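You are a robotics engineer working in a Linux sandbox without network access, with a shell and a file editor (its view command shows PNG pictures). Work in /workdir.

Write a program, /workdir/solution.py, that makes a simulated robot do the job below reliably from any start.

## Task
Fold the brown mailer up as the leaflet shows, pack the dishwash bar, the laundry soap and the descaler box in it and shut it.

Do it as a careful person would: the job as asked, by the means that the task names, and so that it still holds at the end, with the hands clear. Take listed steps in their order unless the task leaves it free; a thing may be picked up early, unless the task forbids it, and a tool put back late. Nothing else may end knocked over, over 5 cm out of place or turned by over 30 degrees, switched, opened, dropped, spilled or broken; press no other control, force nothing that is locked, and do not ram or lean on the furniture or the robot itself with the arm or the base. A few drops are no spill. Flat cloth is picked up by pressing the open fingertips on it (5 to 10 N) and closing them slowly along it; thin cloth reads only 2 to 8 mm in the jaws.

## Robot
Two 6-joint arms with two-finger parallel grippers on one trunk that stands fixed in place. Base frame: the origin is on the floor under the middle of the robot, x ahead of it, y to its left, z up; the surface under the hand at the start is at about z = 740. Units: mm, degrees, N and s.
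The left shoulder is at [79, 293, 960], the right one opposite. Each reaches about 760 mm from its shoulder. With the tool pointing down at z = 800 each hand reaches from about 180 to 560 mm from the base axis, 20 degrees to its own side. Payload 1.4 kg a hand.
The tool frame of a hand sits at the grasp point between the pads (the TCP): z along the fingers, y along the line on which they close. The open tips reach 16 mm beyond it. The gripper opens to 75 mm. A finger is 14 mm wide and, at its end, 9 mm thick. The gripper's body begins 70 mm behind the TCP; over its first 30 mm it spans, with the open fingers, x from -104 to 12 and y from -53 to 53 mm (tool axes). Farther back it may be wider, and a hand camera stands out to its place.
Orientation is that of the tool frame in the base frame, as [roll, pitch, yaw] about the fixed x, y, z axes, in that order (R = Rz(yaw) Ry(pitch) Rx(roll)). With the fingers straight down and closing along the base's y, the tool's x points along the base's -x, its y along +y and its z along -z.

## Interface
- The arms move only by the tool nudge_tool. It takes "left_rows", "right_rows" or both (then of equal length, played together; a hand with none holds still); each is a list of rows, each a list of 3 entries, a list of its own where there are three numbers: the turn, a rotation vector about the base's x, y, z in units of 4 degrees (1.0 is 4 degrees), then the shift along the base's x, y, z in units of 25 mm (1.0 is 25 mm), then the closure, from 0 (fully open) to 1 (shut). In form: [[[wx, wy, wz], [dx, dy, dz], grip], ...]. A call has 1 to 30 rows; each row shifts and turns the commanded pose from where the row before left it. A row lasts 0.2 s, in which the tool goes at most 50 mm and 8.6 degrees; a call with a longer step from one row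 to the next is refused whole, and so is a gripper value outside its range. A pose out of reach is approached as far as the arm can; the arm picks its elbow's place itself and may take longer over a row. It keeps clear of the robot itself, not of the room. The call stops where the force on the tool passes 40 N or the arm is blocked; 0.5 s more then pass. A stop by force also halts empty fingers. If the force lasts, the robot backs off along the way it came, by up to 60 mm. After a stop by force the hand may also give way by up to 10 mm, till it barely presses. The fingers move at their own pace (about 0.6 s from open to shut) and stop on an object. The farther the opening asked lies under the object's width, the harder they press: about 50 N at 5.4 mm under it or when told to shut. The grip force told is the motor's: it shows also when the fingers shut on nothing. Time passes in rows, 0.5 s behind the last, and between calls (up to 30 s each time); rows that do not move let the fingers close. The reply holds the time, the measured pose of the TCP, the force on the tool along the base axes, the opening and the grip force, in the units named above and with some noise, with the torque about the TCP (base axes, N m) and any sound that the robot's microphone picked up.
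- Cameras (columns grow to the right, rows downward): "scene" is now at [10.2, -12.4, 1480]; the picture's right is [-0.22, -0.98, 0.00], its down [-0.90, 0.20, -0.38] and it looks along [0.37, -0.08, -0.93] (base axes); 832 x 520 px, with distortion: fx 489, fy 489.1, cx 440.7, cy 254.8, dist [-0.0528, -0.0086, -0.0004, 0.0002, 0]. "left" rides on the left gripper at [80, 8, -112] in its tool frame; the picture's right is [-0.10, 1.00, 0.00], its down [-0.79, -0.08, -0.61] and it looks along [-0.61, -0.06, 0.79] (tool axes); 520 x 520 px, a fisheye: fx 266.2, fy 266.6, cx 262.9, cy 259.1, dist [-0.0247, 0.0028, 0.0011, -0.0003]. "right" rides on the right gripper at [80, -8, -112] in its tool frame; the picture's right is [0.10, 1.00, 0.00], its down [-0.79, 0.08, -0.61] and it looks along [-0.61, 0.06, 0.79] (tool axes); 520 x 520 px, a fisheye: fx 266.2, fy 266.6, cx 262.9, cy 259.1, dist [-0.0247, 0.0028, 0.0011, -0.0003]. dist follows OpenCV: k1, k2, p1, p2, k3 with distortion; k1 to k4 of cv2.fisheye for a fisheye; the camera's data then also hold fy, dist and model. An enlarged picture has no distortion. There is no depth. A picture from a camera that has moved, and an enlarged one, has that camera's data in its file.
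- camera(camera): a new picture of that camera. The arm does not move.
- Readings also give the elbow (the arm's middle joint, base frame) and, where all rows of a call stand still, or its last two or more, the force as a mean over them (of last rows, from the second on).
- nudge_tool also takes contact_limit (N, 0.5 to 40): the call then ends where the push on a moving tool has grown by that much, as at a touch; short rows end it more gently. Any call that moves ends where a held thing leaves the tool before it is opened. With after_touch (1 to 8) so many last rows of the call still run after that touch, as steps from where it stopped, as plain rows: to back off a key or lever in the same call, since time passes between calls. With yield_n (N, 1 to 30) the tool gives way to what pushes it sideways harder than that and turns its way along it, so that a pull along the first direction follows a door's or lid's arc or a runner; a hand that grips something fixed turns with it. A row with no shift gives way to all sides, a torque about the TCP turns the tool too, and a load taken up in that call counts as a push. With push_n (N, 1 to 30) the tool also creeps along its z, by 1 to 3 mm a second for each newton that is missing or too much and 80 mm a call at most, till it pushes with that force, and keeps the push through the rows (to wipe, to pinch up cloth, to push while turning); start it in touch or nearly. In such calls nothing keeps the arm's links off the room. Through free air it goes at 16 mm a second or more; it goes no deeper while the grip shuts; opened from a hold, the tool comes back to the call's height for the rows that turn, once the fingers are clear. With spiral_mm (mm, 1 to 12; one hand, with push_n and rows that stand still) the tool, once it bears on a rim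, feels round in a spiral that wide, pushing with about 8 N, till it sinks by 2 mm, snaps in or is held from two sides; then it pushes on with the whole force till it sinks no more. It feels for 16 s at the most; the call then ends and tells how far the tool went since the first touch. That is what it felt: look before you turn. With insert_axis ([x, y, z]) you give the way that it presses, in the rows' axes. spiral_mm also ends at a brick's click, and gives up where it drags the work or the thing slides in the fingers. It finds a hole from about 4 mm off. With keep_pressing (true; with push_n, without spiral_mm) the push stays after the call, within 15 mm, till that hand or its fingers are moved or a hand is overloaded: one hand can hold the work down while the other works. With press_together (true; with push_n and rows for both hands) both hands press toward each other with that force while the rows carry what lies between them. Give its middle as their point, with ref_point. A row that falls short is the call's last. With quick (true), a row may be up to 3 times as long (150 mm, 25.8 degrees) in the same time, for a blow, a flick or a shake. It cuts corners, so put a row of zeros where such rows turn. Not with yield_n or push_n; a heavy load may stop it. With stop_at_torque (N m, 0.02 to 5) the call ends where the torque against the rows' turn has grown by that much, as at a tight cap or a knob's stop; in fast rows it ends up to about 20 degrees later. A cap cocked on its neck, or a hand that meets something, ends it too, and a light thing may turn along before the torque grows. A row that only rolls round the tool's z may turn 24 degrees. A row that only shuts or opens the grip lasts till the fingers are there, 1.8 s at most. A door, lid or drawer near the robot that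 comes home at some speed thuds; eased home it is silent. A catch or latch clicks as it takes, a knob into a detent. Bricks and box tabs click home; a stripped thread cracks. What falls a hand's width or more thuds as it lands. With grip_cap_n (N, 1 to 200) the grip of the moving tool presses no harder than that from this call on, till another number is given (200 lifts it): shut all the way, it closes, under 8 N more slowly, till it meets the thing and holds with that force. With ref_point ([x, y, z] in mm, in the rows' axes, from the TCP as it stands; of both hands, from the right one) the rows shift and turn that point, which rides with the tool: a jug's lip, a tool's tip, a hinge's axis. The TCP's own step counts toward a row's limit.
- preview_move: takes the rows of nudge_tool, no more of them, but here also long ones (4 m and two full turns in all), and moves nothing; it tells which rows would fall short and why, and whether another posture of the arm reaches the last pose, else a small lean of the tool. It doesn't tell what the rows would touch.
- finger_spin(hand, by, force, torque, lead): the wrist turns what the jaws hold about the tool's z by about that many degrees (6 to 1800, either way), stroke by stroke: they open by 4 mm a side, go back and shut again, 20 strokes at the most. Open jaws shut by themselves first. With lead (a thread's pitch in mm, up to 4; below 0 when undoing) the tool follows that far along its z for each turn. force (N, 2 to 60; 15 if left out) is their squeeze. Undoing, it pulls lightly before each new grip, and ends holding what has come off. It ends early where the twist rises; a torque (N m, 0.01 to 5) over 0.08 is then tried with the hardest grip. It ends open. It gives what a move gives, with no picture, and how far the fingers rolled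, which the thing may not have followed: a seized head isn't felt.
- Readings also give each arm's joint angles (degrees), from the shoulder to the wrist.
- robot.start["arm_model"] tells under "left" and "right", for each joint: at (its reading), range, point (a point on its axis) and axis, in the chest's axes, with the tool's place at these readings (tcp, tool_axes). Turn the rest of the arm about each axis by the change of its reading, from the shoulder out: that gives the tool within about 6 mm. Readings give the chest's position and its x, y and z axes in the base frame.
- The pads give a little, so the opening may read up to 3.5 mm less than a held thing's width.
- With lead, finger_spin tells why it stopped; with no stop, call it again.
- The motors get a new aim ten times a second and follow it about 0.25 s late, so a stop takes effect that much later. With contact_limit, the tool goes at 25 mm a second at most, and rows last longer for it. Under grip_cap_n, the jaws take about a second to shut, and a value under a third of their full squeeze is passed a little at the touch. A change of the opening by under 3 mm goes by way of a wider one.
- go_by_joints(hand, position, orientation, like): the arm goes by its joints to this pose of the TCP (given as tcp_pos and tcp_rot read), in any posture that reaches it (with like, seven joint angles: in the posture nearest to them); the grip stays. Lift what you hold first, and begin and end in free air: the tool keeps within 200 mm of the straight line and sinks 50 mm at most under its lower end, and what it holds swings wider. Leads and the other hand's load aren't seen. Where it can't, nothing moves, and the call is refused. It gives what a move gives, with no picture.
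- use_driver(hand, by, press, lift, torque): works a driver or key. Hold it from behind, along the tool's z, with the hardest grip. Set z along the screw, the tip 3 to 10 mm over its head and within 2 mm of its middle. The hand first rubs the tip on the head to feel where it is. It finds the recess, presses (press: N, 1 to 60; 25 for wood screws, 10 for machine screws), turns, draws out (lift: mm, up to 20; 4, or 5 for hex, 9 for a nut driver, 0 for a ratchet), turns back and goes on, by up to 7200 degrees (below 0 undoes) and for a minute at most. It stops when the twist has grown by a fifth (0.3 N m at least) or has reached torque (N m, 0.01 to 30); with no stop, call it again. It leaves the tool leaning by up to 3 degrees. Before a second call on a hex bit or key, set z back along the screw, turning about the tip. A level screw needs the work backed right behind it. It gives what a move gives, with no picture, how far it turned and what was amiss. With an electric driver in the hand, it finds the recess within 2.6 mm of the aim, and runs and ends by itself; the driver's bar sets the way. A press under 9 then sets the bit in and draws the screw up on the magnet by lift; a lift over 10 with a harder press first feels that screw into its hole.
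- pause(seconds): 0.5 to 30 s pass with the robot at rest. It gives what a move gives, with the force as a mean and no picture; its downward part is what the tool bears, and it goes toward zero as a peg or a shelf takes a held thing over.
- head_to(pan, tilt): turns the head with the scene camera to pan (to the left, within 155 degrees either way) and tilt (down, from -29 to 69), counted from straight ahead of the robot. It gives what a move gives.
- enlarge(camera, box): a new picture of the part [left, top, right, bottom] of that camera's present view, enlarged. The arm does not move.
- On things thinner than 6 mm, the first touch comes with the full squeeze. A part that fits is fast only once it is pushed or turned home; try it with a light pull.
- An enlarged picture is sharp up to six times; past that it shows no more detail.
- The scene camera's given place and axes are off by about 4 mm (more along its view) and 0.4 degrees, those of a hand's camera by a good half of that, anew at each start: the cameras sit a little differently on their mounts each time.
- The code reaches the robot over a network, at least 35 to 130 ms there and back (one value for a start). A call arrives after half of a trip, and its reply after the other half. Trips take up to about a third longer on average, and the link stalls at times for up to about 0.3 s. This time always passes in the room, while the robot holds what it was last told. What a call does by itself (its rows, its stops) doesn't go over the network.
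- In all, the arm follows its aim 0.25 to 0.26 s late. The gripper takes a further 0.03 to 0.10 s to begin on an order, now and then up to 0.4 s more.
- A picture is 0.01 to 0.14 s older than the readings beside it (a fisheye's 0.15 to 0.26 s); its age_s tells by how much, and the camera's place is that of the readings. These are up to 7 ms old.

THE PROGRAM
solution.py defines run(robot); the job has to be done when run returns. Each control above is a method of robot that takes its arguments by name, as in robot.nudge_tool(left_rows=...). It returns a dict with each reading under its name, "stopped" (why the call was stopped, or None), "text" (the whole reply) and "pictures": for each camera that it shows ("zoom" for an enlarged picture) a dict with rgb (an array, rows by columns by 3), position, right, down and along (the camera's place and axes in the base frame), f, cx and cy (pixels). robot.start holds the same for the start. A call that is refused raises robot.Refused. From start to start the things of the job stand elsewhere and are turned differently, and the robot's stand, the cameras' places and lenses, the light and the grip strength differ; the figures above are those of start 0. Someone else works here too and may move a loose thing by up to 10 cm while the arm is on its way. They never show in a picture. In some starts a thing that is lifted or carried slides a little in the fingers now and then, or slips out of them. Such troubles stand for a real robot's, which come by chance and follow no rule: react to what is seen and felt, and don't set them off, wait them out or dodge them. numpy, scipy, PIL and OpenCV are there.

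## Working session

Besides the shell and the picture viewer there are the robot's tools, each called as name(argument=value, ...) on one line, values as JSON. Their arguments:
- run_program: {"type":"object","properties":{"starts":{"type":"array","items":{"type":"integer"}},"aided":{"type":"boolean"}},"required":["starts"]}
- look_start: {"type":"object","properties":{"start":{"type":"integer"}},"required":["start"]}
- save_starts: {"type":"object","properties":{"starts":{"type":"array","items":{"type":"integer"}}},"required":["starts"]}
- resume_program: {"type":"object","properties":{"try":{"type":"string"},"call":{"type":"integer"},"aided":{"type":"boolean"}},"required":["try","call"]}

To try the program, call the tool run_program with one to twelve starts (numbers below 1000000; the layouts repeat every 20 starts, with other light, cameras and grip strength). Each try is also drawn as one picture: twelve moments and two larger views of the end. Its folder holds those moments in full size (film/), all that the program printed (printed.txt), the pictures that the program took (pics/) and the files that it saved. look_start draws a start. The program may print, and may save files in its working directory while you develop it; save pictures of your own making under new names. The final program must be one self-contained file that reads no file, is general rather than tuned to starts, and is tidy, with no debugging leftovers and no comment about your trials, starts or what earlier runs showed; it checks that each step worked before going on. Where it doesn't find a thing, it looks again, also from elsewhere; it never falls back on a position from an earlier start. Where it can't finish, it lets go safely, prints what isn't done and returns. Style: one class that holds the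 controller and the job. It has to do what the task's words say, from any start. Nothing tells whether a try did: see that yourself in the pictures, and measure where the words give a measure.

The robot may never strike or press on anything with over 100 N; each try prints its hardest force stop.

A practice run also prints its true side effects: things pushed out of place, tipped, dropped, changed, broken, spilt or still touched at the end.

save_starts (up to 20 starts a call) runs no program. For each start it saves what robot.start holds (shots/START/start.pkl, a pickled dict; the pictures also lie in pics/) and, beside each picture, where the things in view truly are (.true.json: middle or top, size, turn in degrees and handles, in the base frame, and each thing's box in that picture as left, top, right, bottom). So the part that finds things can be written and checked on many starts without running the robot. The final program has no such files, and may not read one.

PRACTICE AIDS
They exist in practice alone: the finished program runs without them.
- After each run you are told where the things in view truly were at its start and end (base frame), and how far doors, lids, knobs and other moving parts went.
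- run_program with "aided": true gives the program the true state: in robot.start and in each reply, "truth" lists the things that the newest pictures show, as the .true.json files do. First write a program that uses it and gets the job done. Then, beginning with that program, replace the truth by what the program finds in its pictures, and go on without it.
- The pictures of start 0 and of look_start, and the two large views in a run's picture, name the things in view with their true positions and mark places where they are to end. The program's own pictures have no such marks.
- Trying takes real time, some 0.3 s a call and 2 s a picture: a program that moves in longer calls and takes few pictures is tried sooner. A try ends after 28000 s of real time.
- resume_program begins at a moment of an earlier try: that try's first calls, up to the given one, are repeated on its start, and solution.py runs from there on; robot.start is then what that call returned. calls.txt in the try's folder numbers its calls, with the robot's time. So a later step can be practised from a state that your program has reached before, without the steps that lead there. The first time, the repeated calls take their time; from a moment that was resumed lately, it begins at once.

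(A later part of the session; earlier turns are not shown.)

```bash
cd /workdir && cat src/b_ctrl.py
```

```text
class MailerPacker:
    """Controller and job.

    One Kalman filter holds the joint offsets of both arms, the scene camera's error and the
    mailer's place. Each hand works in the mailer's frame as its own camera saw that last.
    """

    SLOT = {"left": slice(0, 6), "right": slice(6, 12), "scene": slice(12, 18), "mailer": slice(18, 21)}

    def __init__(self, robot):
        self.robot = robot
        self.reading = robot.start
        self.chest = np.array(robot.start["chest position"], float)
        self.state = np.zeros(21)
        self.covariance = np.diag(np.array([2.0] * 12 + [4, 4, 6, 0.4, 0.4, 0.4] + [50, 50, 20])**2)
        self.angles = {}
        self.aim = {hand: self.read_pose(hand) for hand in HANDS}
        self.grip = {hand: 0.0 for hand in HANDS}
        self.frame, self.mount = {}, {}
        self.tip_shift = {hand: np.zeros(3) for hand in HANDS}
        for hand in HANDS:
            view, (axes, place) = as_view(robot.start["pictures"][hand]), self.aim[hand]
            self.mount[hand] = (axes.T @ view["axes"], axes.T @ (view["position"] - place))

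    # Kinematics. A pose is (axes, place); "read" poses are the motors', the others are true.

    def read_pose(self, hand):
        return (Rotation.from_euler("xyz", self.reading[f"{hand}_tcp_rot"], degrees=True).as_matrix(),
                np.array(self.reading[f"{hand}_tcp_pos"], float))

    def forward(self, hand, joints):
        """The tool's pose at these joint angles, and the Jacobian of its tips (per degree)."""
        model = self.robot.start["arm_model"][hand]
        axes, shift, points, directions = np.eye(3), self.chest, [], []
        for index, angle in zip(JOINTS, joints):
            point, axis = np.array(model["point"][index]), model["axis"][index]
            points.append(axes @ point + shift)
            directions.append(axes @ axis)
            rotation = turn(axis, angle - model["at"][index])
            axes, shift = axes @ rotation, shift + axes @ (point - rotation @ point)
        pose = (axes @ np.array(model["tool_axes"]).T, axes @ model["tcp"] + shift)
        lever = pose[1] + pose[0] @ TIP - np.array(points)
        return pose, np.vstack([np.radians(np.cross(directions, lever)).T, np.array(directions).T])

    def inverse(self, hand, pose, margin=0.0, offsets=0.0):
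        """Joint angles for a pose, kept that far inside their ranges, and how far they miss it."""
        low, high = np.array(self.robot.start["arm_model"][hand]["range"], float)[JOINTS].T + offsets
        joints = np.array(self.reading[f"{hand}_joint angles"], float)[JOINTS]
        joints[2] = max(joints[2], 45)
        weight = np.array([1, 1, 1, 3.5, 3.5, 3.5])
        for _ in range(40):
            (axes, place), jacobian = self.forward(hand, joints)
            miss = weight * np.r_[pose[1] + pose[0] @ TIP - place - axes @ TIP, turn_vector(pose[0] @ axes.T)]
            if np.linalg.norm(miss) < 0.03:
                break
            jacobian = jacobian * weight[:, None]
            step = np.linalg.solve(jacobian.T @ jacobian + 0.01 * np.eye(6), jacobian.T @ miss)
            joints = joints + step * min(1, 30 / np.abs(step).max())
            joints[5] = (joints[5] + 180) % 360 - 180
            joints[:5] = np.clip(joints, low + margin, high - margin)[:5]
        return joints, np.linalg.norm(miss) + max(0, abs(joints[5]) - high[5] + margin)

    def offset_pose(self, hand, pose, sense, force=None):
        """A read pose made true (sense 1), or the aim for a true pose and a force on the tips (-1)."""
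        joints, _ = self.inverse(hand, pose)
        (axes, place), jacobian = self.forward(hand, joints)
        joints = joints + sense * self.state[self.SLOT[hand]]
        if force is not None:
            joints += np.degrees(np.degrees(jacobian[:3].T @ force) / 1000 / STIFFNESS)
        (new_axes, new_place), _ = self.forward(hand, joints)
        return Rotation.from_matrix(new_axes @ axes.T @ pose[0]).as_matrix(), pose[1] + new_place - place

    def mailer_pose(self):
        x, y, yaw = self.state[self.SLOT["mailer"]]
        return turn(UP, yaw), np.array([x, y, TABLE_Z])

    def to_base(self, hand, tips, axes):
        """The tool's pose in the base frame for its tips' place and axes in the mailer's frame."""
        frame_axes, origin = self.frame.get(hand) or self.mailer_pose()
        return frame_axes @ axes, frame_axes @ (np.asarray(tips, float) - axes @ TIP) + origin

    def where(self, hand, pose=None):
        """The place of the fingertips and the tool's axes in the mailer's frame."""
        frame_axes, origin = self.frame.get(hand) or self.mailer_pose()
        axes, place = self.offset_pose(hand, pose or self.read_pose(hand), 1)
        return frame_axes.T @ (place + axes @ TIP - origin), frame_axes.T @ axes

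    def aimed(self, hand):
        """Where the fingertips would be in the mailer's frame if nothing held them back."""
        return self.where(hand, self.aim[hand])[0]

    def lag(self, hand):
        return self.where(hand)[0] - self.aimed(hand)

    def reaches(self, hand, tips, axes):
        joints, miss = self.inverse(hand, self.to_base(hand, tips, axes), margin=6, offsets=self.state[self.SLOT[hand]])
        return miss < 0.5 and joints[2] - self.state[self.SLOT[hand]][2] > 36

    def lean_for(self, hand, ways, along=None):
        """The least lean, away from the shoulder or along a line, with which a hand reaches all these Ways."""
        frame_axes, origin = self.frame.get(hand) or self.mailer_pose()
        shoulder = frame_axes.T @ (self.robot.start["arm_model"][hand]["point"][0] + self.chest - origin)
        outward = np.mean([way[0] for way in ways], 0) - shoulder
        if along is not None:
            outward = along * np.sign(along @ outward)
        for degrees in range(0, 55, 5):
            lean = turn(np.cross(outward, UP), degrees)
            if all(self.reaches(hand, way[0], lean @ way[1]) for way in ways):
                return lean
        raise RuntimeError(f"the {hand} hand does not reach its work")

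    def leaning(self, hand, places, axes, along=None):
        return self.lean_for(hand, [(place, axes) for place in places], along) @ axes

    # Motion

    def send(self, poses, step=45.0, restarts=3, **options):
        """Plays read poses (hand -> list of (axes, place, grip)) as rows; False if that is stopped.

        The way is taken up again where the robot halts only because card has slid out of the jaws,
        or because of a jolt on the hand that holds the mailer down.
        """
        rows, stages = {hand: [] for hand in poses}, []
        for index, stage in enumerate(zip(*poses.values())):
            legs = {}
            for hand, (axes, place, grip) in zip(poses, stage):
                legs[hand] = (turn_vector(axes @ self.aim[hand][0].T), place - self.aim[hand][1], self.grip[hand], grip)
                self.aim[hand], self.grip[hand] = (axes, place), grip
            n = max(max(np.linalg.norm(w) / min(8.0, step / 3), np.linalg.norm(d) / step) for w, d, _, _ in legs.values())
            n = max(1, int(np.ceil(n)))
            stages += [index] * n
            for hand, (w, d, old, new) in legs.items():
                rows[hand] += [[(w / 4 / n).tolist(), (d / 25 / n).tolist(), float(old + (new - old) * (k + 1) / n)]
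                               for k in range(n)]
        for first in range(0, len(stages), 30):
            self.reading = self.robot.nudge_tool(
                **{f"{hand}_rows": rows[hand][first:first + 30] for hand in rows}, **options)
            if self.reading["stopped"]:
                resting = {hand: [(*self.aim[hand], self.grip[hand])] for hand in HANDS if hand not in poses}
                self.aim = {hand: self.read_pose(hand) for hand in HANDS}
                halt = re.search(r"row (\d+) \((\w+) hand\)", self.reading["stopped"])
                if not (halt and restarts and (halt[2] in resting or "left the tool" in self.reading["stopped"])):
                    return False
                row = first + int(halt[1]) - 1
                self.grip.update({hand: rows[hand][row][2] for hand in rows})
                if resting and not self.send(resting, 12, 0):
                    return False
                return self.send({hand: poses[hand][stages[row]:] for hand in poses}, step, restarts - 1, **options)
            short = [hand for hand in rows if f"{hand} hand out of reach" in self.reading["text"]]
            if short:
                self.aim.update({hand: self.read_pose(hand) for hand in short})
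                return False
        return True

    def move(self, paths, step=45.0, **options):
        """Moves hands together along paths of Way points in the mailer's frame."""
        poses = {}
        for hand, path in paths.items():
            poses[hand], grip = [], self.grip[hand]
            for way in (Way(*point) for point in path):
                grip = grip if way.grip is None else way.grip
                push = None if way.force is None else self.mailer_pose()[0] @ way.force
                poses[hand].append((*self.offset_pose(hand, self.to_base(hand, way.tips, way.axes), -1, push), grip))
        return self.send(poses, step, **options)

    def go(self, hand, *path, **options):
        """Moves one hand, and gives the job up if it does not get through."""
        if not self.move({hand: path}, **options):
            raise RuntimeError(f"the {hand} hand was stopped on its way")

    def follow(self, hand, ways, together=1, step=25, near=9.0):
        """Moves along Ways, so many at a time, and makes up for what the soft joints fall short."""
        extra = np.zeros(3)
        for first in range(0, len(ways), together):
            part = ways[first:first + together]
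            for _ in range(3):
                self.go(hand, *(way._replace(tips=way.tips + extra) for way in part), step=step)
                miss = (part[-1].tips - self.where(hand)[0]) * [1, 1, 0]
                extra, part = np.clip(extra + 0.6 * miss, -18, 18), part[-1:]
                if np.linalg.norm(miss) < near:
                    break
            else:
                raise RuntimeError(f"the {hand} hand is held back")

    def press(self, hand, force, seconds=1.0, direction=-UP):
        """Has the robot push with this force for a while, and works out how far its aim has crept."""
        axis = self.mailer_pose()[0] @ direction / np.linalg.norm(direction)
        rows = [[[0, 0, 0], [0, 0, 0], self.grip[hand]]] * round(5 * seconds)
        self.reading = self.robot.nudge_tool(**{f"{hand}_rows": rows}, push_n=force, insert_axis=axis.tolist())
        if self.reading["stopped"]:
            self.aim = {hand: self.read_pose(hand) for hand in HANDS}
            raise RuntimeError(f"the {hand} hand was stopped while it pressed")
        joints = self.inverse(hand, self.read_pose(hand))[0]
        along = np.linalg.solve(self.forward(hand, joints)[1], np.r_[axis, 0, 0, 0])
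        stiffness = along * STIFFNESS * np.radians(1)**2 * 1000
        creep = (force - stiffness @ (self.inverse(hand, self.aim[hand])[0] - joints)) / (stiffness @ along)
        self.aim[hand] = (self.aim[hand][0], self.aim[hand][1] + creep * axis); self.note('press %.1f'%creep, hand)

    def touch_down(self, hand, place, axes, depth=15.0):
        """Lowers the tips onto the surface expected at a place; gives the height at which they rest."""
        pose = self.to_base(hand, place, axes)
        give = (self.offset_pose(hand, pose, 0, UP)[1] - pose[1])[2]
        step = float(np.clip(14 * give, 1.5, 4.0))
        free = self.reading[f"{hand}_contact_force"][2]
        for aim in np.arange(min(2.5, 5 - 2 * step), -depth, -step):
            self.go(hand, (np.asarray(place) + aim * UP, axes), step=12)
            height = self.where(hand)[0][2]
            if height > place[2] + aim + 2.2 or self.reading[f"{hand}_contact_force"][2] > free + 6:
                return height
        return place[2]

    def rise(self, hand, height):
        """Takes a hand straight up into free air, where it is known to stand at its aim."""
        tips, axes = self.where(hand)
        if tips[2] < height - 5:
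            tips[2] = height
            self.go(hand, (tips, self.leaning(hand, [tips], axes)))
        if np.linalg.norm(self.lag(hand)) > 3:
            self.aim[hand] = self.read_pose(hand)

    def travel(self, hand, tips, axes, grip=None, height=110):
        """Takes a hand to a place over the work, turning it the way that its joints can."""
        self.rise(hand, height)
        here, end = self.where(hand)[0], np.array([*tips[:2], max(tips[2], height)])
        first, last = (self.inverse(hand, pose)[0] for pose in (self.read_pose(hand), self.to_base(hand, end, axes)))
        frame_axes = (self.frame.get(hand) or self.mailer_pose())[0]
        turned = [(here + f * (end - here), frame_axes.T @ self.forward(hand, first + f * (last - first))[0][0], grip)
                  for f in (0.33, 0.67) if np.abs(last - first).max() > 50]
        self.go(hand, *turned, (end, axes, grip), *([(tips, axes)] if tips[2] < height else []))

    # Sight

    def view_of(self, camera, picture=None):
        """A picture with its camera's true pose, a pivot, and how the filter's state moves it."""
        view = as_view(picture or self.robot.camera(camera=camera)["pictures"][camera])
        if camera == "scene":
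            error = self.state[self.SLOT["scene"]]
            view["position"] = view["position"] + error[:3]
            view["axes"] = turn_by(error[3:]) @ view["axes"]
            view["pivot"], view["jacobian"] = view["position"], np.eye(6)
            return view
        mount_axes, mount_place = self.mount[camera]
        axes = view["axes"] @ mount_axes.T
        view["read"] = (axes, view["position"] - axes @ mount_place)
        axes, place = self.offset_pose(camera, view["read"], 1)
        view["tool"] = (axes, place)
        view["axes"], view["position"] = axes @ mount_axes, place + axes @ (mount_place - self.tip_shift[camera])
        view["pivot"] = place + axes @ TIP
        view["jacobian"] = self.forward(camera, self.inverse(camera, view["read"])[0])[1]
        return view

    def enlarged(self, camera, view, points, border):
        """An enlarged view that takes in these points of the base frame."""
        pixels = project(view, points)
        size = np.array(view["light"].shape[::-1])
        middle = (pixels.min(0) + pixels.max(0)) / 2
        half = size * min(0.5, ((np.ptp(pixels, axis=0) / 2 + border) / size).max())
        middle = np.clip(middle, half, size - half)
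        box = [int(v) for v in (*(middle - half), *(middle + half))]
        return self.robot.enlarge(camera=camera, box=box)["pictures"]["zoom"]

    def absorb(self, camera, view, slack, loose=None, others=()):
        """Fits the mailer to a view and updates the filter.

        Slack is how far it may have slid, loose how far creases may have turned, and others
        lists further sets of crease angles that are worth a try.
        """
        pose = self.mailer_pose()
        covariance = self.covariance.copy()
        covariance[self.SLOT["mailer"], self.SLOT["mailer"]] += np.diag([slack, slack, slack / 3])**2
        effect = np.zeros((6, 21))
        effect[:, self.SLOT[camera]] = -view["jacobian"]
        effect[:, self.SLOT["mailer"]] = np.array(
            [[1, 0, 0, 0, 0, 0], [0, 1, 0, 0, 0, 0], [*np.radians(np.cross(UP, view["pivot"] - pose[1])), *UP]]).T
        own = [0.3] * 3 + [0.05] * 3 if camera == "scene" else [1.8] * 3 + [0.35] * 3
        spread = effect @ covariance @ effect.T + np.diag(own)**2
        loose = {**{name: 2.5 for name, angle in self.angles.items() if angle}, **(loose or {})}
        best = {"found": 0, "share": 0.0, "angles": self.angles}
        for other in ({}, *others):
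            for reaches in ((12, 8, 5, 3, 3, 3), (36, 26, 18, 12, 8, 5, 3, 3)):
                fit = fit_outline(view, pose, {**best["angles"], **other}, view["pivot"], spread, loose, reaches)
                best = max(best, fit, key=lambda f: f["found"] * f["share"])
                if best["share"] > 0.85:
                    break
        if best["found"] < 35 or best["share"] < 0.55:
            return None
        gain = covariance @ effect.T @ np.linalg.inv(spread)
        self.state = self.state + gain @ best["change"]
        self.covariance = covariance + gain @ (best["spread"] - spread) @ gain.T
        self.angles = best["angles"]
        self.frame = {}
        if camera != "scene":
            axes, place = self.offset_pose(camera, view["read"], 1)
            rotation = axes @ view["tool"][0].T
            self.frame[camera] = (rotation @ best["pose"][0], rotation @ (best["pose"][1] - view["tool"][1]) + place)
        return best

    def survey(self, span=130, twist=40):
        """Searches the scene camera's picture for the mailer."""
        view = self.view_of("scene")
        axes, origin = search_outline(view, self.mailer_pose(), self.angles, span, twist)
        before = self.state.copy()
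        self.state[self.SLOT["mailer"]] = [*origin[:2], np.degrees(np.arctan2(axes[1, 0], axes[0, 0]))]
        fit = self.absorb("scene", view, 15)
        if fit is None:
            self.state = before
        return view if fit else None

    def inspect(self, *others):
        """Measures all creases with both hands out of the way; others are states that may have come about."""
        self.park(*HANDS)
        loose = {name: 7.0 for angles in (self.angles, *others) for name, angle in angles.items() if angle}
        view = self.view_of("scene")
        for slack in (15, 5):
            axes, origin = self.mailer_pose()
            rim = np.vstack([RIMS[name][0] @ a.T + o for name, (a, o) in panel_frames(self.angles).items()])
            close = self.view_of("scene", self.enlarged("scene", view, rim @ axes.T + origin, 22))
            fit = self.absorb("scene", close, slack, loose, others)
            if fit and fit["share"] > 0.7:
                return
            self.survey()
        raise RuntimeError("the mailer is not seen as it should be")

    def look(self, hand, slack=4.0, loose=None):
        """Finds the mailer with a hand's camera, if need be with the scene camera's help."""
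        fit = self.absorb(hand, self.view_of(hand), slack, loose)
        if fit is None:
            self.survey()
            fit = self.absorb(hand, self.view_of(hand), 10, loose)
        if fit is None:
            raise RuntimeError("the mailer is not seen as it should be")
        return fit

    def find_fingertips(self, hand, view):
        """Measures where the open fingertips are in the hand's camera; False if they don't show."""
        axes, place = view["tool"]
        corners = [place + axes @ (TIP_CORNER + [0, y, 0]) for y in (-38, 38)]
        close = as_view(self.enlarged(hand, view, corners, 26))
        axes, place = view["read"]
        pixels = [fingertip_pixel(close, place + axes @ (TIP_CORNER + [0, y, 0]), axes[:, 2]) for y in (-38, 38)]
        if any(pixel is None for pixel in pixels):
            return False
        a, b = rays(close, pixels) @ axes
        middle = (a + b) / np.linalg.norm(a + b)
        shift = self.mount[hand][1] + middle * 38 / np.tan(np.arccos(a @ b) / 2) - TIP_CORNER
        if np.linalg.norm(shift) > 12:
            return False
        self.tip_shift[hand] = shift
        return True
```

```bash
cd /workdir && cat src/c_job.py; cat dev/x1.py; cat src/dev.py; cat build.py
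```

```text
    # Getting ready

    def park(self, *hands):
        """Takes hands up and out to their own sides, clear of the scene camera's view."""
        poses = {}
        for hand in hands:
            if self.aim[hand][1][2] < 900:
                self.rise(hand, 150)
            axes, place = self.aim[hand]
            high = np.array([max(place[0], 280), place[1], max(place[2], 960)])
            poses[hand] = [(axes, high, self.grip[hand]),
                           (np.diag([-1.0, 1, -1]), np.array([270.0, -SIDE[hand] * 480, 1000]), self.grip[hand])]
        self.send(poses)

    def find_mailer(self):
        self.park(*HANDS)
        for pan, tilt in ((-8, 60), (-25, 56), (12, 56)):
            self.reading = self.robot.head_to(pan=pan, tilt=tilt)
            self.state[self.SLOT["mailer"]] = [330, -140, -90]
            view = self.survey(span=240, twist=60)
            if view:
                return view
        raise RuntimeError("the flat mailer is not found")

    def calibrate(self, hand):
        """Looks at the flat blank from several postures, which gives the arm's joint offsets."""
        s = SIDE[hand]
        square = turn(UP, -90 - self.state[20])
        measured = False
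        for tips, spin, lean in (((50 * s, 110, 120), 0, 10), ((120 * s, 150, 80), 45 * s, 15), ((90 * s, 90, 90), -35 * s, 0)):
            tips = square @ tips
            self.go(hand, (tips, self.leaning(hand, [tips], square @ attitude(spin, lean)), 0.0))
            view = self.view_of(hand)
            if not measured and self.find_fingertips(hand, view):
                measured = True
                view = self.view_of(hand)
            if self.absorb(hand, view, 0.3) is None:
                self.look(hand)

    def stand_aside(self, hand, y=100, far=190, height=150):
        place = np.array([far * SIDE[hand], y, 150])
        self.travel(hand, place, self.leaning(hand, [place], attitude()), height=height)

    # Holding and sliding

    def hold_down(self, hand, place, axes, force=16.0, height=110, against=(0, 0)):
        """Pins the card to the table with the shut fingertips, leaning against a push that is to come."""
        spot = np.array([*place, 3.0])
        axes = self.leaning(hand, [spot, spot + height * UP], axes)
        self.travel(hand, spot + 14 * UP, axes, 1.0, height)
        spot[2] = self.touch_down(hand, spot, axes)
        if spot[2] > 14:
            raise RuntimeError("something is in the way of the hand that is to hold the mailer")
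        self.go(hand, Way(spot, axes, force=0.9 * force * (0.27 * np.array([*against, 0]) - UP)), step=12)
        self.press(hand, force)

    def slide_blank(self, target):
        """Slides the flat blank under both hands' fingertips to a place (x, y, yaw) in the base frame."""
        for _ in range(3):
            x, y, yaw = np.array(target) - self.state[self.SLOT["mailer"]]
            if np.hypot(x, y) < 15 and abs(yaw) < 6:
                return
            self.frame = {}
            shift = self.mailer_pose()[0].T @ [x, y, 0]
            square = turn(UP, -90 - self.state[20])
            spots = {hand: np.array([SIDE[hand] * 135, 98, 3.0]) for hand in HANDS}
            ways = {hand: [turn(UP, yaw * f) @ spots[hand] + shift * f for f in np.linspace(0, 1, 5)] for hand in HANDS}
            axes = {hand: self.leaning(hand, ways[hand] + [ways[hand][k] + 70 * UP for k in (0, -1)], square @ attitude()) for hand in HANDS}
            self.move({hand: [(spots[hand] + 70 * UP, axes[hand], 1.0), (spots[hand] + 12 * UP, axes[hand])] for hand in HANDS})
            extra = {hand: (self.touch_down(hand, spots[hand], axes[hand]) - 3) * UP for hand in HANDS}
            for part in (slice(0, 4), slice(4, 5), slice(4, 5)):
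                self.move({hand: [Way(p + extra[hand], axes[hand], force=-6 * UP) for p in ways[hand][part]] for hand in HANDS}, step=12)
                for hand in HANDS:
                    extra[hand] += np.clip(ways[hand][part][-1] - self.where(hand)[0], -12, 12) * [0.7, 0.7, 0]
            ends = {hand: self.where(hand)[0] for hand in HANDS}
            self.move({hand: [(ends[hand] + z * UP, axes[hand]) for z in (0, 10, 70)] for hand in HANDS}, step=25)
            across = ends["right"] - ends["left"]
            yaw = np.degrees(np.arctan2(across[1], across[0]))
            middle = (ends["right"] + ends["left"]) / 2 - turn(UP, yaw) @ [0, 98, 0]
            self.state[self.SLOT["mailer"]] += [*(self.mailer_pose()[0] @ middle)[:2], yaw]
            self.look("right", slack=15)

    def clear_of_tray(self, x, yaw, room=0.0):
        """The place at this x and yaw, as near the middle as may be, that leaves the blank room on its left."""
        rim = (np.vstack([polygon for polygon, _, _ in RIMS.values()]) - [room, 0, 0]) @ turn(UP, yaw).T
        for y in range(-80, -300, -5):
            if all(np.hypot(*(rim + [x, y, 0] - place)[:, :2].T).min() > 82 for place, _ in self.products.values()):
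                break
        return x, y, yaw

    # Folding

    def lift_edge(self, hand, name, at, length, axes, force):
        """Lifts a flap's free edge to some 30 degrees with the outer pad of the open gripper.

        A lying flap is bent up by friction alone, a little at a time: what stays of each bend
        lets the pad get a deeper hold. The force is what the crease takes at the edge.
        """
        root, out, up = hinge(name, at, self.angles)
        edge = root + length * out
        level = self.leaning(hand, [edge - 30 * out + 70 * UP, edge - 65 * out + 30 * UP], axes, np.cross(UP, out))
        bends, misses, caught = 0, 0, False
        while misses < 7:
            if not caught:
                tool = turn(np.cross(UP, out), (1.5, 0, 3)[misses % 3]) @ level
                squeeze = -out * (1.6 * force + 7 + 0.5 * misses)
                self.travel(hand, pad_way(edge + 7 * out + 50 * UP, tool, -out, 75).tips, tool, 0.0, 80)
                self.look(hand, loose={name: 5})
                edge = root + length * out - 1.5 * UP
                beside = pad_way(edge + 7 * out, tool, -out, 75).tips
                self.go(hand, (beside + 8 * UP, tool))
                edge[2] += self.touch_down(hand, beside, tool) - beside[2]
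            path = [pad_way(edge + 7 * out + UP, tool, -out, 75)] if caught else []
            self.go(hand, *path, *(pad_way(edge, tool, -out, 75, squeeze - press * UP) for press in (4, 4, 3)), step=10); self.note('lift sq',hand)
            angles = np.array([0.2, 0.6, 1]) * (21 if bends == 0 else 27)
            points = [edge + length * (swing(out, up, angle)[0] - out) for angle in angles]
            path = [pad_way(point, tool, -out, 75, squeeze) for point in points]
            self.go(hand, *path, step=25); self.note('lift',hand)
            caught = self.lag(hand) @ out > 0.4 * (self.aimed(hand) - path[-1].tips) @ -out
            bends, misses = bends + caught, misses + (not caught)
            if bends > 2:
                return tool
            away = [*(edge + 7 * out)[:2], points[-1][2]] if caught else points[-1] + 30 * UP
            self.go(hand, pad_way(away, tool, -out, 75), step=20)
        raise RuntimeError(f"the {name} could not be lifted")

    def press_over(self, hand, name, at, length, tool, force, first, last, hold):
        """Pushes a raised flap on with the outer pad, which at first reaches hold mm below its edge."""
        root, out, up = hinge(name, at, self.angles)
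        end = root - length * out
        leant = self.leaning(hand, [end, end + 70 * UP], turn(np.cross(UP, out), 20) @ tool)

        def way(angle):
            direction, onward = swing(out, up, angle)
            point = root + direction * length - np.interp(angle, [first, 75], [hold, 11]) * (UP if angle < 90 else direction)
            point[2] += np.interp(angle, [100, 178], [0, 3])
            share = np.interp(angle, [45, 80], [0, 1])
            axes = turn_by(turn_vector(leant @ tool.T) * np.interp(angle, [45, 120], [0, 1])) @ tool
            opening = np.interp(angle, [35, 75, 135, 165], [75, 42, 34, 22])
            return pad_way(point, axes, -out, opening, force * (share * onward - (1 - share) * 2 * out))

        self.go(hand, *map(way, np.linspace(first, last, 2 + (last - first) // 13)), step=12); self.note(name, *HANDS)

    def let_flap_go(self, hand, name, at):
        root, out, _ = hinge(name, at, self.angles)
        tips, axes = self.where(hand)
        clear = root + 30 * out + 85 * UP
        self.go(hand, (tips + 5 * out + 20 * UP, axes), (clear, self.leaning(hand, [clear], axes)), step=25)
        self.rise(hand, 85)

    def crease_wing(self, hand):
        """Presses a wing over flat, from where it springs back to about square."""
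        s, name = SIDE[hand], f"{hand} wing"
        self.stand_aside(hand)
        self.hold_down(OTHER[hand], (-52 * s, 180), attitude(0, 10, 90 - 90 * s), against=(s, 0))
        self.press_over(hand, name, 205, 53, self.lift_edge(hand, name, 205, 53, attitude(), 3), 3, 58, 170, 8)
        self.press(hand, 6)
        self.let_flap_go(hand, name, 205)
        self.angles[name] = 90.0

    def take_wing(self):
        """Grasps the right wing next to the lid; gives the tips' place and the tool's axes."""
        lid_axes, lid_origin = panel_frames(self.angles)["lid"]
        grasp = lid_origin + lid_axes @ [98, 158, 9]
        axes = self.leaning("right", [grasp, grasp + 70 * UP], attitude(0, 15 - grasp[2] / 6, 270), np.array([0, 1, 0]))
        self.travel("right", grasp + 70 * UP, axes, 0.2, grasp[2] + 70)
        self.look("right")
        lid_axes, lid_origin = panel_frames(self.angles)["lid"]
        grasp = lid_origin + lid_axes @ [98, 158, 9]
        self.go("right", (grasp, axes))
        self.go("right", (grasp, axes, 1.0))
        if self.reading["right_gripper_width"] < 0.8:
            raise RuntimeError("the wing is not in the jaws")
        return self.where("right")[0], axes

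    def leave_wing(self, slack):
        self.go("right", (*self.where("right"), 0.6))
        self.rise("right", 170)
        self.look("right", slack=slack, loose={"back": 8, "lid": 10, "left back ear": 8, "right back ear": 8})

    def raise_back_wall(self):
        """Draws the lid forward by its right wing, so that the back wall folds up under it."""
        self.stand_aside("right")
        self.hold_down("left", (25, 15), attitude(-180, 30, 0), force=20, height=90, against=(0, 1))
        tips, axes = self.take_wing()
        root, out, up = hinge("back", 98, {})
        lever = tips - root - 63 * out

        def way(angle, y=0.0, z=0.0):
            rotation = turn([1, 0, 0], np.interp(angle, [0, 30, 110, 150], [0, 12, 15, 34]))
            return Way(root + 63 * swing(out, up, angle)[0] + rotation @ lever, rotation @ axes, None, np.array([0, y, z]))

        def crease():
            tips, held = self.where("right")
            return tips - held @ axes.T @ lever - root

        angle, share, tries = 0, 1.0, 0
        while angle < 108:
            aim = min(angle + 17, 122)
            pull = [np.interp(aim, [0, 30, 60, 100, 125], part) for part in ([0, -4, -8, -10, -6], [6, 6, 4, 0, -8])]
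            self.go("right", way(aim, *share * np.array(pull)), step=15)
            before, angle = angle, np.degrees(np.arctan2(crease()[2], crease()[1]))
            share = min(share + 0.15, 1.6) if angle < before + 8 else max(share - 0.1, 1.0)
            tries += 1
            if tries > 14:
                raise RuntimeError("the back wall does not fold")
        self.go("right", way(angle, -3, -13), step=15); self.note('z','right')
        self.go("left", ([-10, -10, 60], attitude(-180, 30, 0)), ([-100, -20, 150], attitude(-150, 30, 0))); self.note('z','right')
        self.go("right", way(124, -4, -12), way(133, -3, -11), step=15); self.note('z','right')
        self.press("right", 21, 6, np.array([0, -0.3, -1]))
        _, y, z = crease()
        angle = 180 - np.degrees(np.arcsin(np.clip(z / 63, 0.3, 1)))
        root[1] += y - 63 * heading(angle)[0]
        self.go("right", *map(way, np.linspace(angle, 86, 6), (-2, -2, -2, -1, 0, 0), (-6, -3, -1, 0, 0, 0)), step=15); self.note('rest %d'%angle,'right')
        self.angles.update({"back": 78.0, "lid": -78.0, "left back ear": -12.0, "right back ear": -12.0})
        self.leave_wing(8)

    def drag_to_work_place(self):
        """Drags the blank by its wing to where the hands have room at its front and sides."""
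        target = self.clear_of_tray(*WORK_PLACE, 5)
        for _ in range(3):
            x, y, yaw = target - self.state[self.SLOT["mailer"]]
            if abs(x) < 10 and abs(y) < 15 and abs(yaw) < 6:
                return
            tips, axes = self.take_wing()
            shift = self.mailer_pose()[0].T @ [x, y, 0]
            ends = [(turn(UP, yaw * f) @ tips + shift * f - 3 * UP, turn(UP, yaw * f) @ axes) for f in (0.33, 0.67, 1)]
            self.go("right", *ends, step=25)
            self.go("right", (2 * ends[-1][0] - self.where("right")[0] + 3 * UP, ends[-1][1]))
            self.state[self.SLOT["mailer"]], self.frame = target, {}; self.note('carry','right')
            self.leave_wing(12)

    def start_front_wall(self):
        """Pins the front wall and lifts the floor off the table, which leaves the wall at a slant."""
        self.stand_aside("left", -70, 250)
        tips, axes = self.take_wing()
        pin = np.array([-60, -90])
        self.travel("left", [*pin, 80], self.leaning("left", [[*pin, 3], [*pin, 80]], attitude(-90, 10, 0)), 1.0, 80)
        self.look("left")
        self.hold_down("left", pin, attitude(-90, 10, 0), force=18, height=80)
        front, back = hinge("front", 98, {})[0], hinge("back", 98, {})[0]
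        wall = hinge("lid", 98, self.angles)[0] - back

        def way(angle, pull=3):
            floor, link, tool = (turn([1, 0, 0], share * angle) for share in (1, 0.85, 0.45))
            return Way(front + floor @ (back - front) + link @ wall + tool @ (tips - back - wall), tool @ axes,
                       None, pull * link @ wall / 63)

        self.go("right", *map(way, np.linspace(11, 66, 6)), step=20); self.note('floor', *HANDS)
        self.reading = self.robot.pause(seconds=5)
        self.go("right", way(52, 1), way(40, 1), step=20); self.note('floor', *HANDS)
        place, held = self.where("left")
        self.go("left", (place + [0, -5, 60], held), (place + [-90, -5, 80], held), step=25)
        self.go("right", way(20, 0), way(0, 0), step=20)
        self.angles["front"] = 35.0
        self.leave_wing(8); self.note('floor', 'right')

    def raise_front_wall(self):
        """Presses the slanting front wall over, nearly in line with the pin."""
        self.hold_down("right", (32, 18), attitude(42, 20, 178), force=17, height=140, against=(0, -1))
        root, out, up = hinge("front", -65, self.angles)
        tool = attitude(-90, 30, 0)

        def beside():
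            return pad_way(root + 62.3 * swing(out, up, self.angles["front"])[0] + 10 * out - 18 * UP, tool, -out, 75).tips
< truncated lines 266-274 >
... [0, 0.6, -2], self.where("left", self.aim["left"])[1])); self.note('fp', 'left')
            if self.where("left")[0][2] < low or self.reading["left_contact_force"][2] > 22:
                break
        self.reading = self.robot.pause(seconds=5)
        self.let_flap_go("left", "front", -65)
        self.angles.update({"front": 87.0, "left front ear": -18.0, "right front ear": -18.0})

    def fold_ears(self, hand):
        s = SIDE[hand]
        self.stand_aside(hand, 0, 230)
        self.hold_down(OTHER[hand], (-55 * s, -32), attitude(0, 20, 90 - 80 * s), force=18, height=140)
        self.fold_ear(hand, "front")
        self.fold_ear(hand, "back")

    def fold_ear(self, hand, end):
        """Pushes an ear of a standing wall far round, from where it springs back to about square."""
        name, s = f"{hand} {end} ear", SIDE[hand]
        sense = 1 if end == "back" else -1
        spins = [-18 * s, -32 * s, -62 * s] if end == "back" else [-55 * s, 0, 20 * s]

        lean = np.eye(3)

        def way(angle, gap, force=0, height=None):
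            root, out, up = hinge(name, 95 * sense, self.angles)
            direction, onward = swing(out, up, angle)
            axes = lean @ attitude(np.interp(angle, [0, 90, 152], spins), 7 + 7 * sense, 90 + 35 * s)
            tips = root + 42 * direction - (gap + max(0, -20 * axes[:, 2] @ onward)) * onward
            return Way(np.array([*tips[:2], height or tips[2]]), axes, 1.0, force * onward)

        first, gap = min(self.angles.get(name, 0), 40) - 5, 24 if end == "back" else 38
        lean = self.lean_for(hand, [way(first, gap + 5, 0, 100), way(first, gap + 5), way(90, 9), way(165, 9)])
        self.travel(hand, *way(first, gap, 0, 100)[:3], 100)
        self.look(hand, loose={end: 8, name: 8})
        self.go(hand, way(first, gap), way(first, 15, 1.5), step=25)
        self.follow(hand, [way(angle, 9, 1.5) for angle in np.linspace(first, 155, 13)[1:]], 2); self.note(name, hand)
        self.go(hand, way(135, 9), way(105, 9), step=25)
        self.rise(hand, 100)
        self.angles[name] = 80.0; self.note(name,hand)

    def grasp(self, hand, tips, axes, what):
        """Lowers the open fingers over card and shuts them; gives the place of their tips."""
        self.go(hand, (tips, axes))
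        self.go(hand, (tips, axes, 1.0)); self.note('grasp', hand)
        if self.reading[f"{hand}_gripper_width"] < 0.8:
            raise RuntimeError(f"the {what} is not in the jaws")
        return self.where(hand)[0]

    def stand_side(self, hand):
        """Tips the mailer by its front wall, to get a finger under a side flap, and bends that up."""
        holder, s = OTHER[hand], SIDE[hand]
        root, out, up = hinge(f"{hand} outer", -25, self.angles)
        wedge = attitude(0, 25, 90 + 90 * s)
        self.travel(hand, root + 150 * out + 70 * UP, wedge, 1.0)
        front, back = hinge("front", -60 * s, {})[0], hinge("back", -60 * s, {})[0]

        def hold(angle):
            return front + 44 * swing(np.array([0, -1, 0]), UP, angle)[0]

        axes = self.leaning(holder, [hold(80), hold(80) + 60 * UP], attitude(-90 * s, 20, 90 - 90 * s))
        self.travel(holder, hold(80) + 55 * UP, axes, 0.4)
        self.look(holder, loose={"front": 6})
        slant = self.angles["front"]
        tips = self.grasp(holder, hold(slant), axes, "front wall")
        tilt, upright = turn([1, 0, 0], -13), turn([1, 0, 0], slant - 92)
        self.go(holder, (back + tilt @ (tips - back), tilt @ axes), step=20); self.note('tilt', holder)
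        self.go(hand, (root + 150 * out + 4 * UP, wedge), (root + 122 * out + 4 * UP, wedge), step=25); self.note('under', hand)

        def way(angle, force=1.0):
            direction, onward = swing(out, up, angle)
            return Way(root + 118 * direction, wedge, 1.0, force * onward)

        self.move({holder: [(tips, axes), Way(front + upright @ (tips - front), upright @ axes, None, np.array([0, 2, -12]))],
                   hand: [way(10), way(20)]}, step=20); self.note('set', *HANDS)
        self.go(hand, *map(way, (35, 50, 65, 80)), step=25); self.note('up', *HANDS)
        self.go(hand, *(way(angle, 0) for angle in (60, 40, 25)), (root + 150 * out + 50 * UP, wedge), step=25)
        self.rise(hand, 130)
        self.let_go(holder); self.note('rel', hand)
        self.angles.update({f"{hand} outer": 35.0, f"{hand} top": 5.0, f"{hand} inner": 2.0, "front": 84.0})

    def hold_wall(self, hand, end):
        """Grasps an ear of a wall and sets it on the floor, which holds that wall upright."""
        name, sense = f"{hand} {end} ear", 1 if end == "back" else -1

        def place(angle):
            root, out, up = hinge(name, 102 * sense, {**self.angles, end: angle})
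            return root + 40 * swing(out, up, self.angles[name])[0]

        axes = attitude(0, 10)
        ways = [(place(75), axes), (place(75) + 60 * UP, axes), (place(92) - 6 * UP, turn([sense, 0, 0], 20) @ axes)]
        axes = self.lean_for(hand, ways, np.array([0, 1, 0])) @ axes
        self.travel(hand, place(75) + 60 * UP, axes, 0.4, 100)
        self.look(hand, loose={end: 8, name: 8})
        slant = self.angles[end]
        tips = self.grasp(hand, place(slant), axes, name) - place(slant)
        self.go(hand, *(Way(tips + place(min(angle, 92)), turn([sense, 0, 0], angle - slant) @ axes, None, -force * UP)
                        for angle, force in (((slant + 92) / 2, 4), (96, 10), (96, 15))), step=15); self.note('held', hand)
        self.angles[end] = 92.0

    def let_go(self, hand, grip=0.5, height=100):
        self.go(hand, self.where(hand))
        self.go(hand, (*self.where(hand), grip))
        self.rise(hand, height)

    def roll_side(self, hand):
        """Rolls the inner wall over the ears and pinches it."""
        root, out, up = hinge(f"{hand} outer", -10, self.angles)
        top = root + 63 * up - 4 * out

        def way(point, lean, opening, force=None):
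            ahead = np.interp((point - root) @ out, [20, 100], [12, 0])
            return pad_way(point, turn(np.cross(UP, out), lean) @ attitude(0, ahead), out, opening, force)

        self.travel(hand, *way(root + 130 * out + 130 * up, 15, 75)[:3], 130)
        self.look(hand, slack=8, loose={f"{hand} outer": 8})
        self.go(hand, way(root + 126 * out + 50 * up, 15, 75))
        path = [way(root + 116 * swing(out, up, a)[0] + 7 * out, 15, 75, -2 * out) for a in range(30, 91, 15)]
        self.go(hand, *path, step=20); self.note('b1', hand)
        for a in range(105, 166, 15):
            direction, onward = swing(out, up, a)
            point = top + 48 * direction - 5 * onward
            self.go(hand, way(point, 15, float(np.clip((root - point) @ out + 8, 12, 75)), 3 * onward), step=20)
        self.note('b165', hand)
        for inward, height, lean, force in ((38, 72, 15, 4), (26, 69, 15, 6), (19, 66, 15, 9), (19, 60, 15, 12), (18, 52, 12, 10),
                                            (16, 42, 8, 6), (13, 30, 4, 4), (10, 18, 0, 4)):
            self.go(hand, way(root - inward * out + height * up, lean, inward + 2, -force * UP), step=10); self.note('w%d' % height, hand)
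        self.go(hand, way(root - 10 * out + 18 * up, 0, 12)._replace(grip=1.0)); self.shot(); self.note('pinch', hand)
STEPS=['slid','wings','z','start','front','ears','stood','held','rolled']
def main(d):
    todo=STEPS[STEPS.index(d.key.split(':')[1])+1:] if d.key else STEPS
    for step in todo:
        d.quiet=('look','lift','touch','right','left','carry')+(('press',) if step in('wings','ears','stood','start') else ())
        if step=='slid':
            view=d.find_mailer()
            d.products={n:find_product(view,n,(450,180),330) for n in PRODUCTS}
            d.calibrate('right'); d.park('right'); d.calibrate('left')
            d.slide_blank(d.clear_of_tray(float(np.clip(d.state[18]-80,310,355)),-58))
        if step=='wings': d.crease_wing('right'); d.crease_wing('left')
        if step=='z': d.raise_back_wall()
        if step=='start': d.drag_to_work_place(); d.start_front_wall()
        if step=='front': d.raise_front_wall()
        if step=='ears': d.fold_ears('left'); d.inspect(); d.fold_ears('right'); d.inspect()
        if step=='stood': d.stand_side('right')
        if step=='held': d.hold_wall('left','back')
        if step=='rolled': d.roll_side('right')
        if step in('wings','z','start','front','stood'): d.inspect()
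        d.mark(step)
    def note(self,*a): pass
import pickle, base64, zlib
np.set_printoptions(precision=1,suppress=True,linewidth=220)
I=lambda v: ','.join(str(int(round(x))) for x in v)
class Spy:
    def __init__(s,robot,n0=0): s.r=robot; s.n=n0; s.start=robot.start; s.Refused=robot.Refused; s.truth={}; s.log=[]; s.eat(robot.start)
    def eat(s,r):
        for t in r.get('truth',[]): s.truth[t['name']]=dict(t,n=s.n)
    def __getattr__(s,k):
        def f(**kw):
            r=getattr(s.r,k)(**kw); s.n+=1; s.eat(r); s.log.append((s.n,k,{a:b for a,b in r.items() if a not in('pictures','arm_model')}))
            if r.get('stopped'): print('   STOP',s.n,r['stopped'][:200])
            for l in r['text'].split('\n'):
                if 'out of reach' in l: print('   SHORT',s.n,l[:230])
                if 'sound' in l.lower() or 'click' in l or 'thud' in l: print('   SOUND',s.n,l[:200])
            return r
        return f
def draw(view,pose,angles,fit=None,k=1.5):
    im=cv2.resize(np.asarray(view['rgb']),None,fx=k,fy=k,interpolation=cv2.INTER_CUBIC); F=panel_frames(angles)
    for n,(V,_,_) in RIMS.items():
        r,o=F[n]; u=(project(view,(V@r.T+o)@pose[0].T+pose[1])+.5)*k-.5
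        cv2.polylines(im,[np.round(np.clip(u,-4000,4000)*8).astype(np.int32)],True,(0,255,255),1,cv2.LINE_AA,3)
    if fit:
        for p,g,l in zip(fit['pixels'],fit['good'],fit['lit']):
            if l: cv2.circle(im,tuple(np.round((p+.5)*k-.5).astype(int).tolist()),1,(0,0,255) if g else (255,0,0),-1)
    return im
KEEP=('state','covariance','angles','aim','grip','frame','mount','tip_shift')
class Dev(MailerPacker):
    def __init__(s,robot,saved=None):
        if saved is None: super().__init__(Spy(robot)); return
        D=pickle.loads(zlib.decompress(base64.b64decode(saved))); s.robot=Spy(robot,D.pop('n')); s.reading=D.pop('reading'); s.robot.start=dict(robot.start,arm_model=D.pop('arm_model')); s.__dict__.update(D)
    def mark(s,name):
        D={k:v for k,v in s.__dict__.items() if k not in('robot','reading')}; D.update(n=s.robot.n,arm_model=s.robot.start['arm_model'],reading={k:v for k,v in s.reading.items() if k not in('pictures','truth','text')})
        open(f'mark_{name}.txt','w').write(f'{s.robot.n} '+base64.b64encode(zlib.compress(pickle.dumps(D))).decode()); print('MARK',name,s.robot.n,'t',s.reading['t'],s.tr(True))
    last={}
    def tr(s,full=False):
        T=s.robot.truth; M=T.get('brown mailer',{}); now={''.join(w[0] for w in n.split()[2:]):round(t['now']) for n,t in T.items() if 'now' in t}
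        now['M']=(*map(round,M.get('centre',[0,0])[:2]),round(M.get('yaw',0)),M.get('tilt'))
        A=' '.join(f'{k}={v}'.replace(', ',',') for k,v in now.items() if (v if full else v!=s.last.get(k,0))); s.last=now
        return A
    quiet=()
    def note(s,tag,*hands):
        if tag.split()[0] in s.quiet: return
        print(s.robot.n,tag,*[f"{h[0]}:{I(s.where(h)[0])} lag{I(s.lag(h))} F{I(s.mailer_pose()[0].T@s.reading[h+'_contact_force'])} w{s.reading[h+'_gripper_width']}" for h in hands],s.tr())
    cheat=False
    def true_angles(s):
        N={'front':'front wall','back':'back wall','lid':'lid','tuck':'tuck'}
        for h in HANDS: N.update({f'{h} back ear':f'{h} back ear',f'{h} front ear':f'{h} front ear',f'{h} wing':f'{h} lid wing',f'{h} outer':f'{h} outer wall',f'{h} top':f'{h} wall top',f'{h} inner':f'{h} inner wall'})
        return {k:s.a(v) for k,v in N.items() if s.a(v) is not None}
    def absorb(s,camera,view,slack,loose=None,others=()):
        if s.cheat: s.angles.update(s.true_angles()); loose={n:1. for n in s.angles}
        p=s.mailer_pose(); A=dict(s.angles); f=super().absorb(camera,view,slack,loose,others)
        pickle.dump(({k:v for k,v in view.items() if k not in('light','brown','red','busy','black')},p,A,f,s.true_angles(),s.robot.truth.get('brown mailer')),open(f'v{s.robot.n:03d}.pkl','wb'))
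        if f is None: print('  look',s.robot.n,camera,'FAILED'); cv2.imwrite(f'f{s.robot.n:03d}.jpg',draw(view,p,A)[...,::-1]); return f
        cv2.imwrite(f'f{s.robot.n:03d}.jpg',draw(view,f['pose'],f['angles'],f)[...,::-1])
        if 'look' not in s.quiet or f['share']<.66: print('  look',s.robot.n,camera,f['found'],'%.2f'%f['share'],'M',I(s.state[18:]),' '.join(''.join(w[0] for w in n.split())+'=%.0f'%a for n,a in s.angles.items() if a))
        return f
    def touch_down(s,hand,place,axes,depth=15.):
        z=super().touch_down(hand,place,axes,depth)
        if 'touch' not in s.quiet: print('  touch',hand,np.array(place,float),'%.1f'%(z-place[2]),'lean %.0f'%np.degrees(np.arccos(-axes[2,2])),'Fz',s.reading[hand+'_contact_force'][2])
        return z
    def find_fingertips(s,hand,view):
        r=super().find_fingertips(hand,view)
        if not r: print('  tips',hand,r)
        return r
    def shot(s,P=(0,0,40),half=200):
        v=s.view_of('scene'); R,t=s.mailer_pose(); c=R@np.array(P,float)+t
        s.enlarged('scene',v,[c+[0,half,0],c-[0,half,0]],0)
    def send(s,poses,step=45.,restarts=3,**o):
        r=super().send(poses,step,restarts,**o); W={}
        for h in HANDS:
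            R,t=s.frame.get(h) or s.mailer_pose(); a,p=s.offset_pose(h,s.aim[h],1); W[h]=(s.where(h)[0],R.T@(p+a@TIP-t))
        s.robot.log[-1][2]['where']=W; return r
    def inspect(s,*o):
        super().inspect(*o); T=s.true_angles(); bad={n:(round(a),round(T[n])) for n,a in s.angles.items() if abs(a-T.get(n,a))>4}
        if bad: print('  inspect',s.robot.n,'seen/true',bad)
    def a(s,n): return s.robot.truth.get('brown mailer '+n,{}).get('now')
    def done(s): pickle.dump(s.robot.log,open('log.pkl','wb'))
import sys,glob,os
# build.py experiment [run:mark ...]
s=''.join(open(f).read() for f in sorted(glob.glob('src/[a-x]_*.py')))+open('src/dev.py').read()
saved={}
for a in sys.argv[2:]:
    r,m=a.split(':'); run=sorted(glob.glob(f'runs/{r}*'))[0]; n,b=open(f'{run}/mark_{m}.txt').read().split(); saved[a]=b; print('resume',os.path.basename(run),n)
s+=f'\nSAVED={saved!r}\n'+open(f'dev/{sys.argv[1]}.py').read()+'''
def run(robot):
    key=None
    if SAVED:
        def off(k):
            r=pickle.loads(zlib.decompress(base64.b64decode(SAVED[k])))['reading']
            return abs(r['t']-robot.start['t'])+sum(np.abs(np.array(r[h+'_tcp_pos'])-robot.start[h+'_tcp_pos']).sum() for h in HANDS)
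        key=min(SAVED,key=off)
    d=Dev(robot,SAVED.get(key)); d.key=key
    try: main(d)
    except RuntimeError as e: print('GAVE UP',e); d.note('end',*HANDS)
    finally: d.done()
'''
open('solution.py','w').write(s); compile(s,'s','exec')
```

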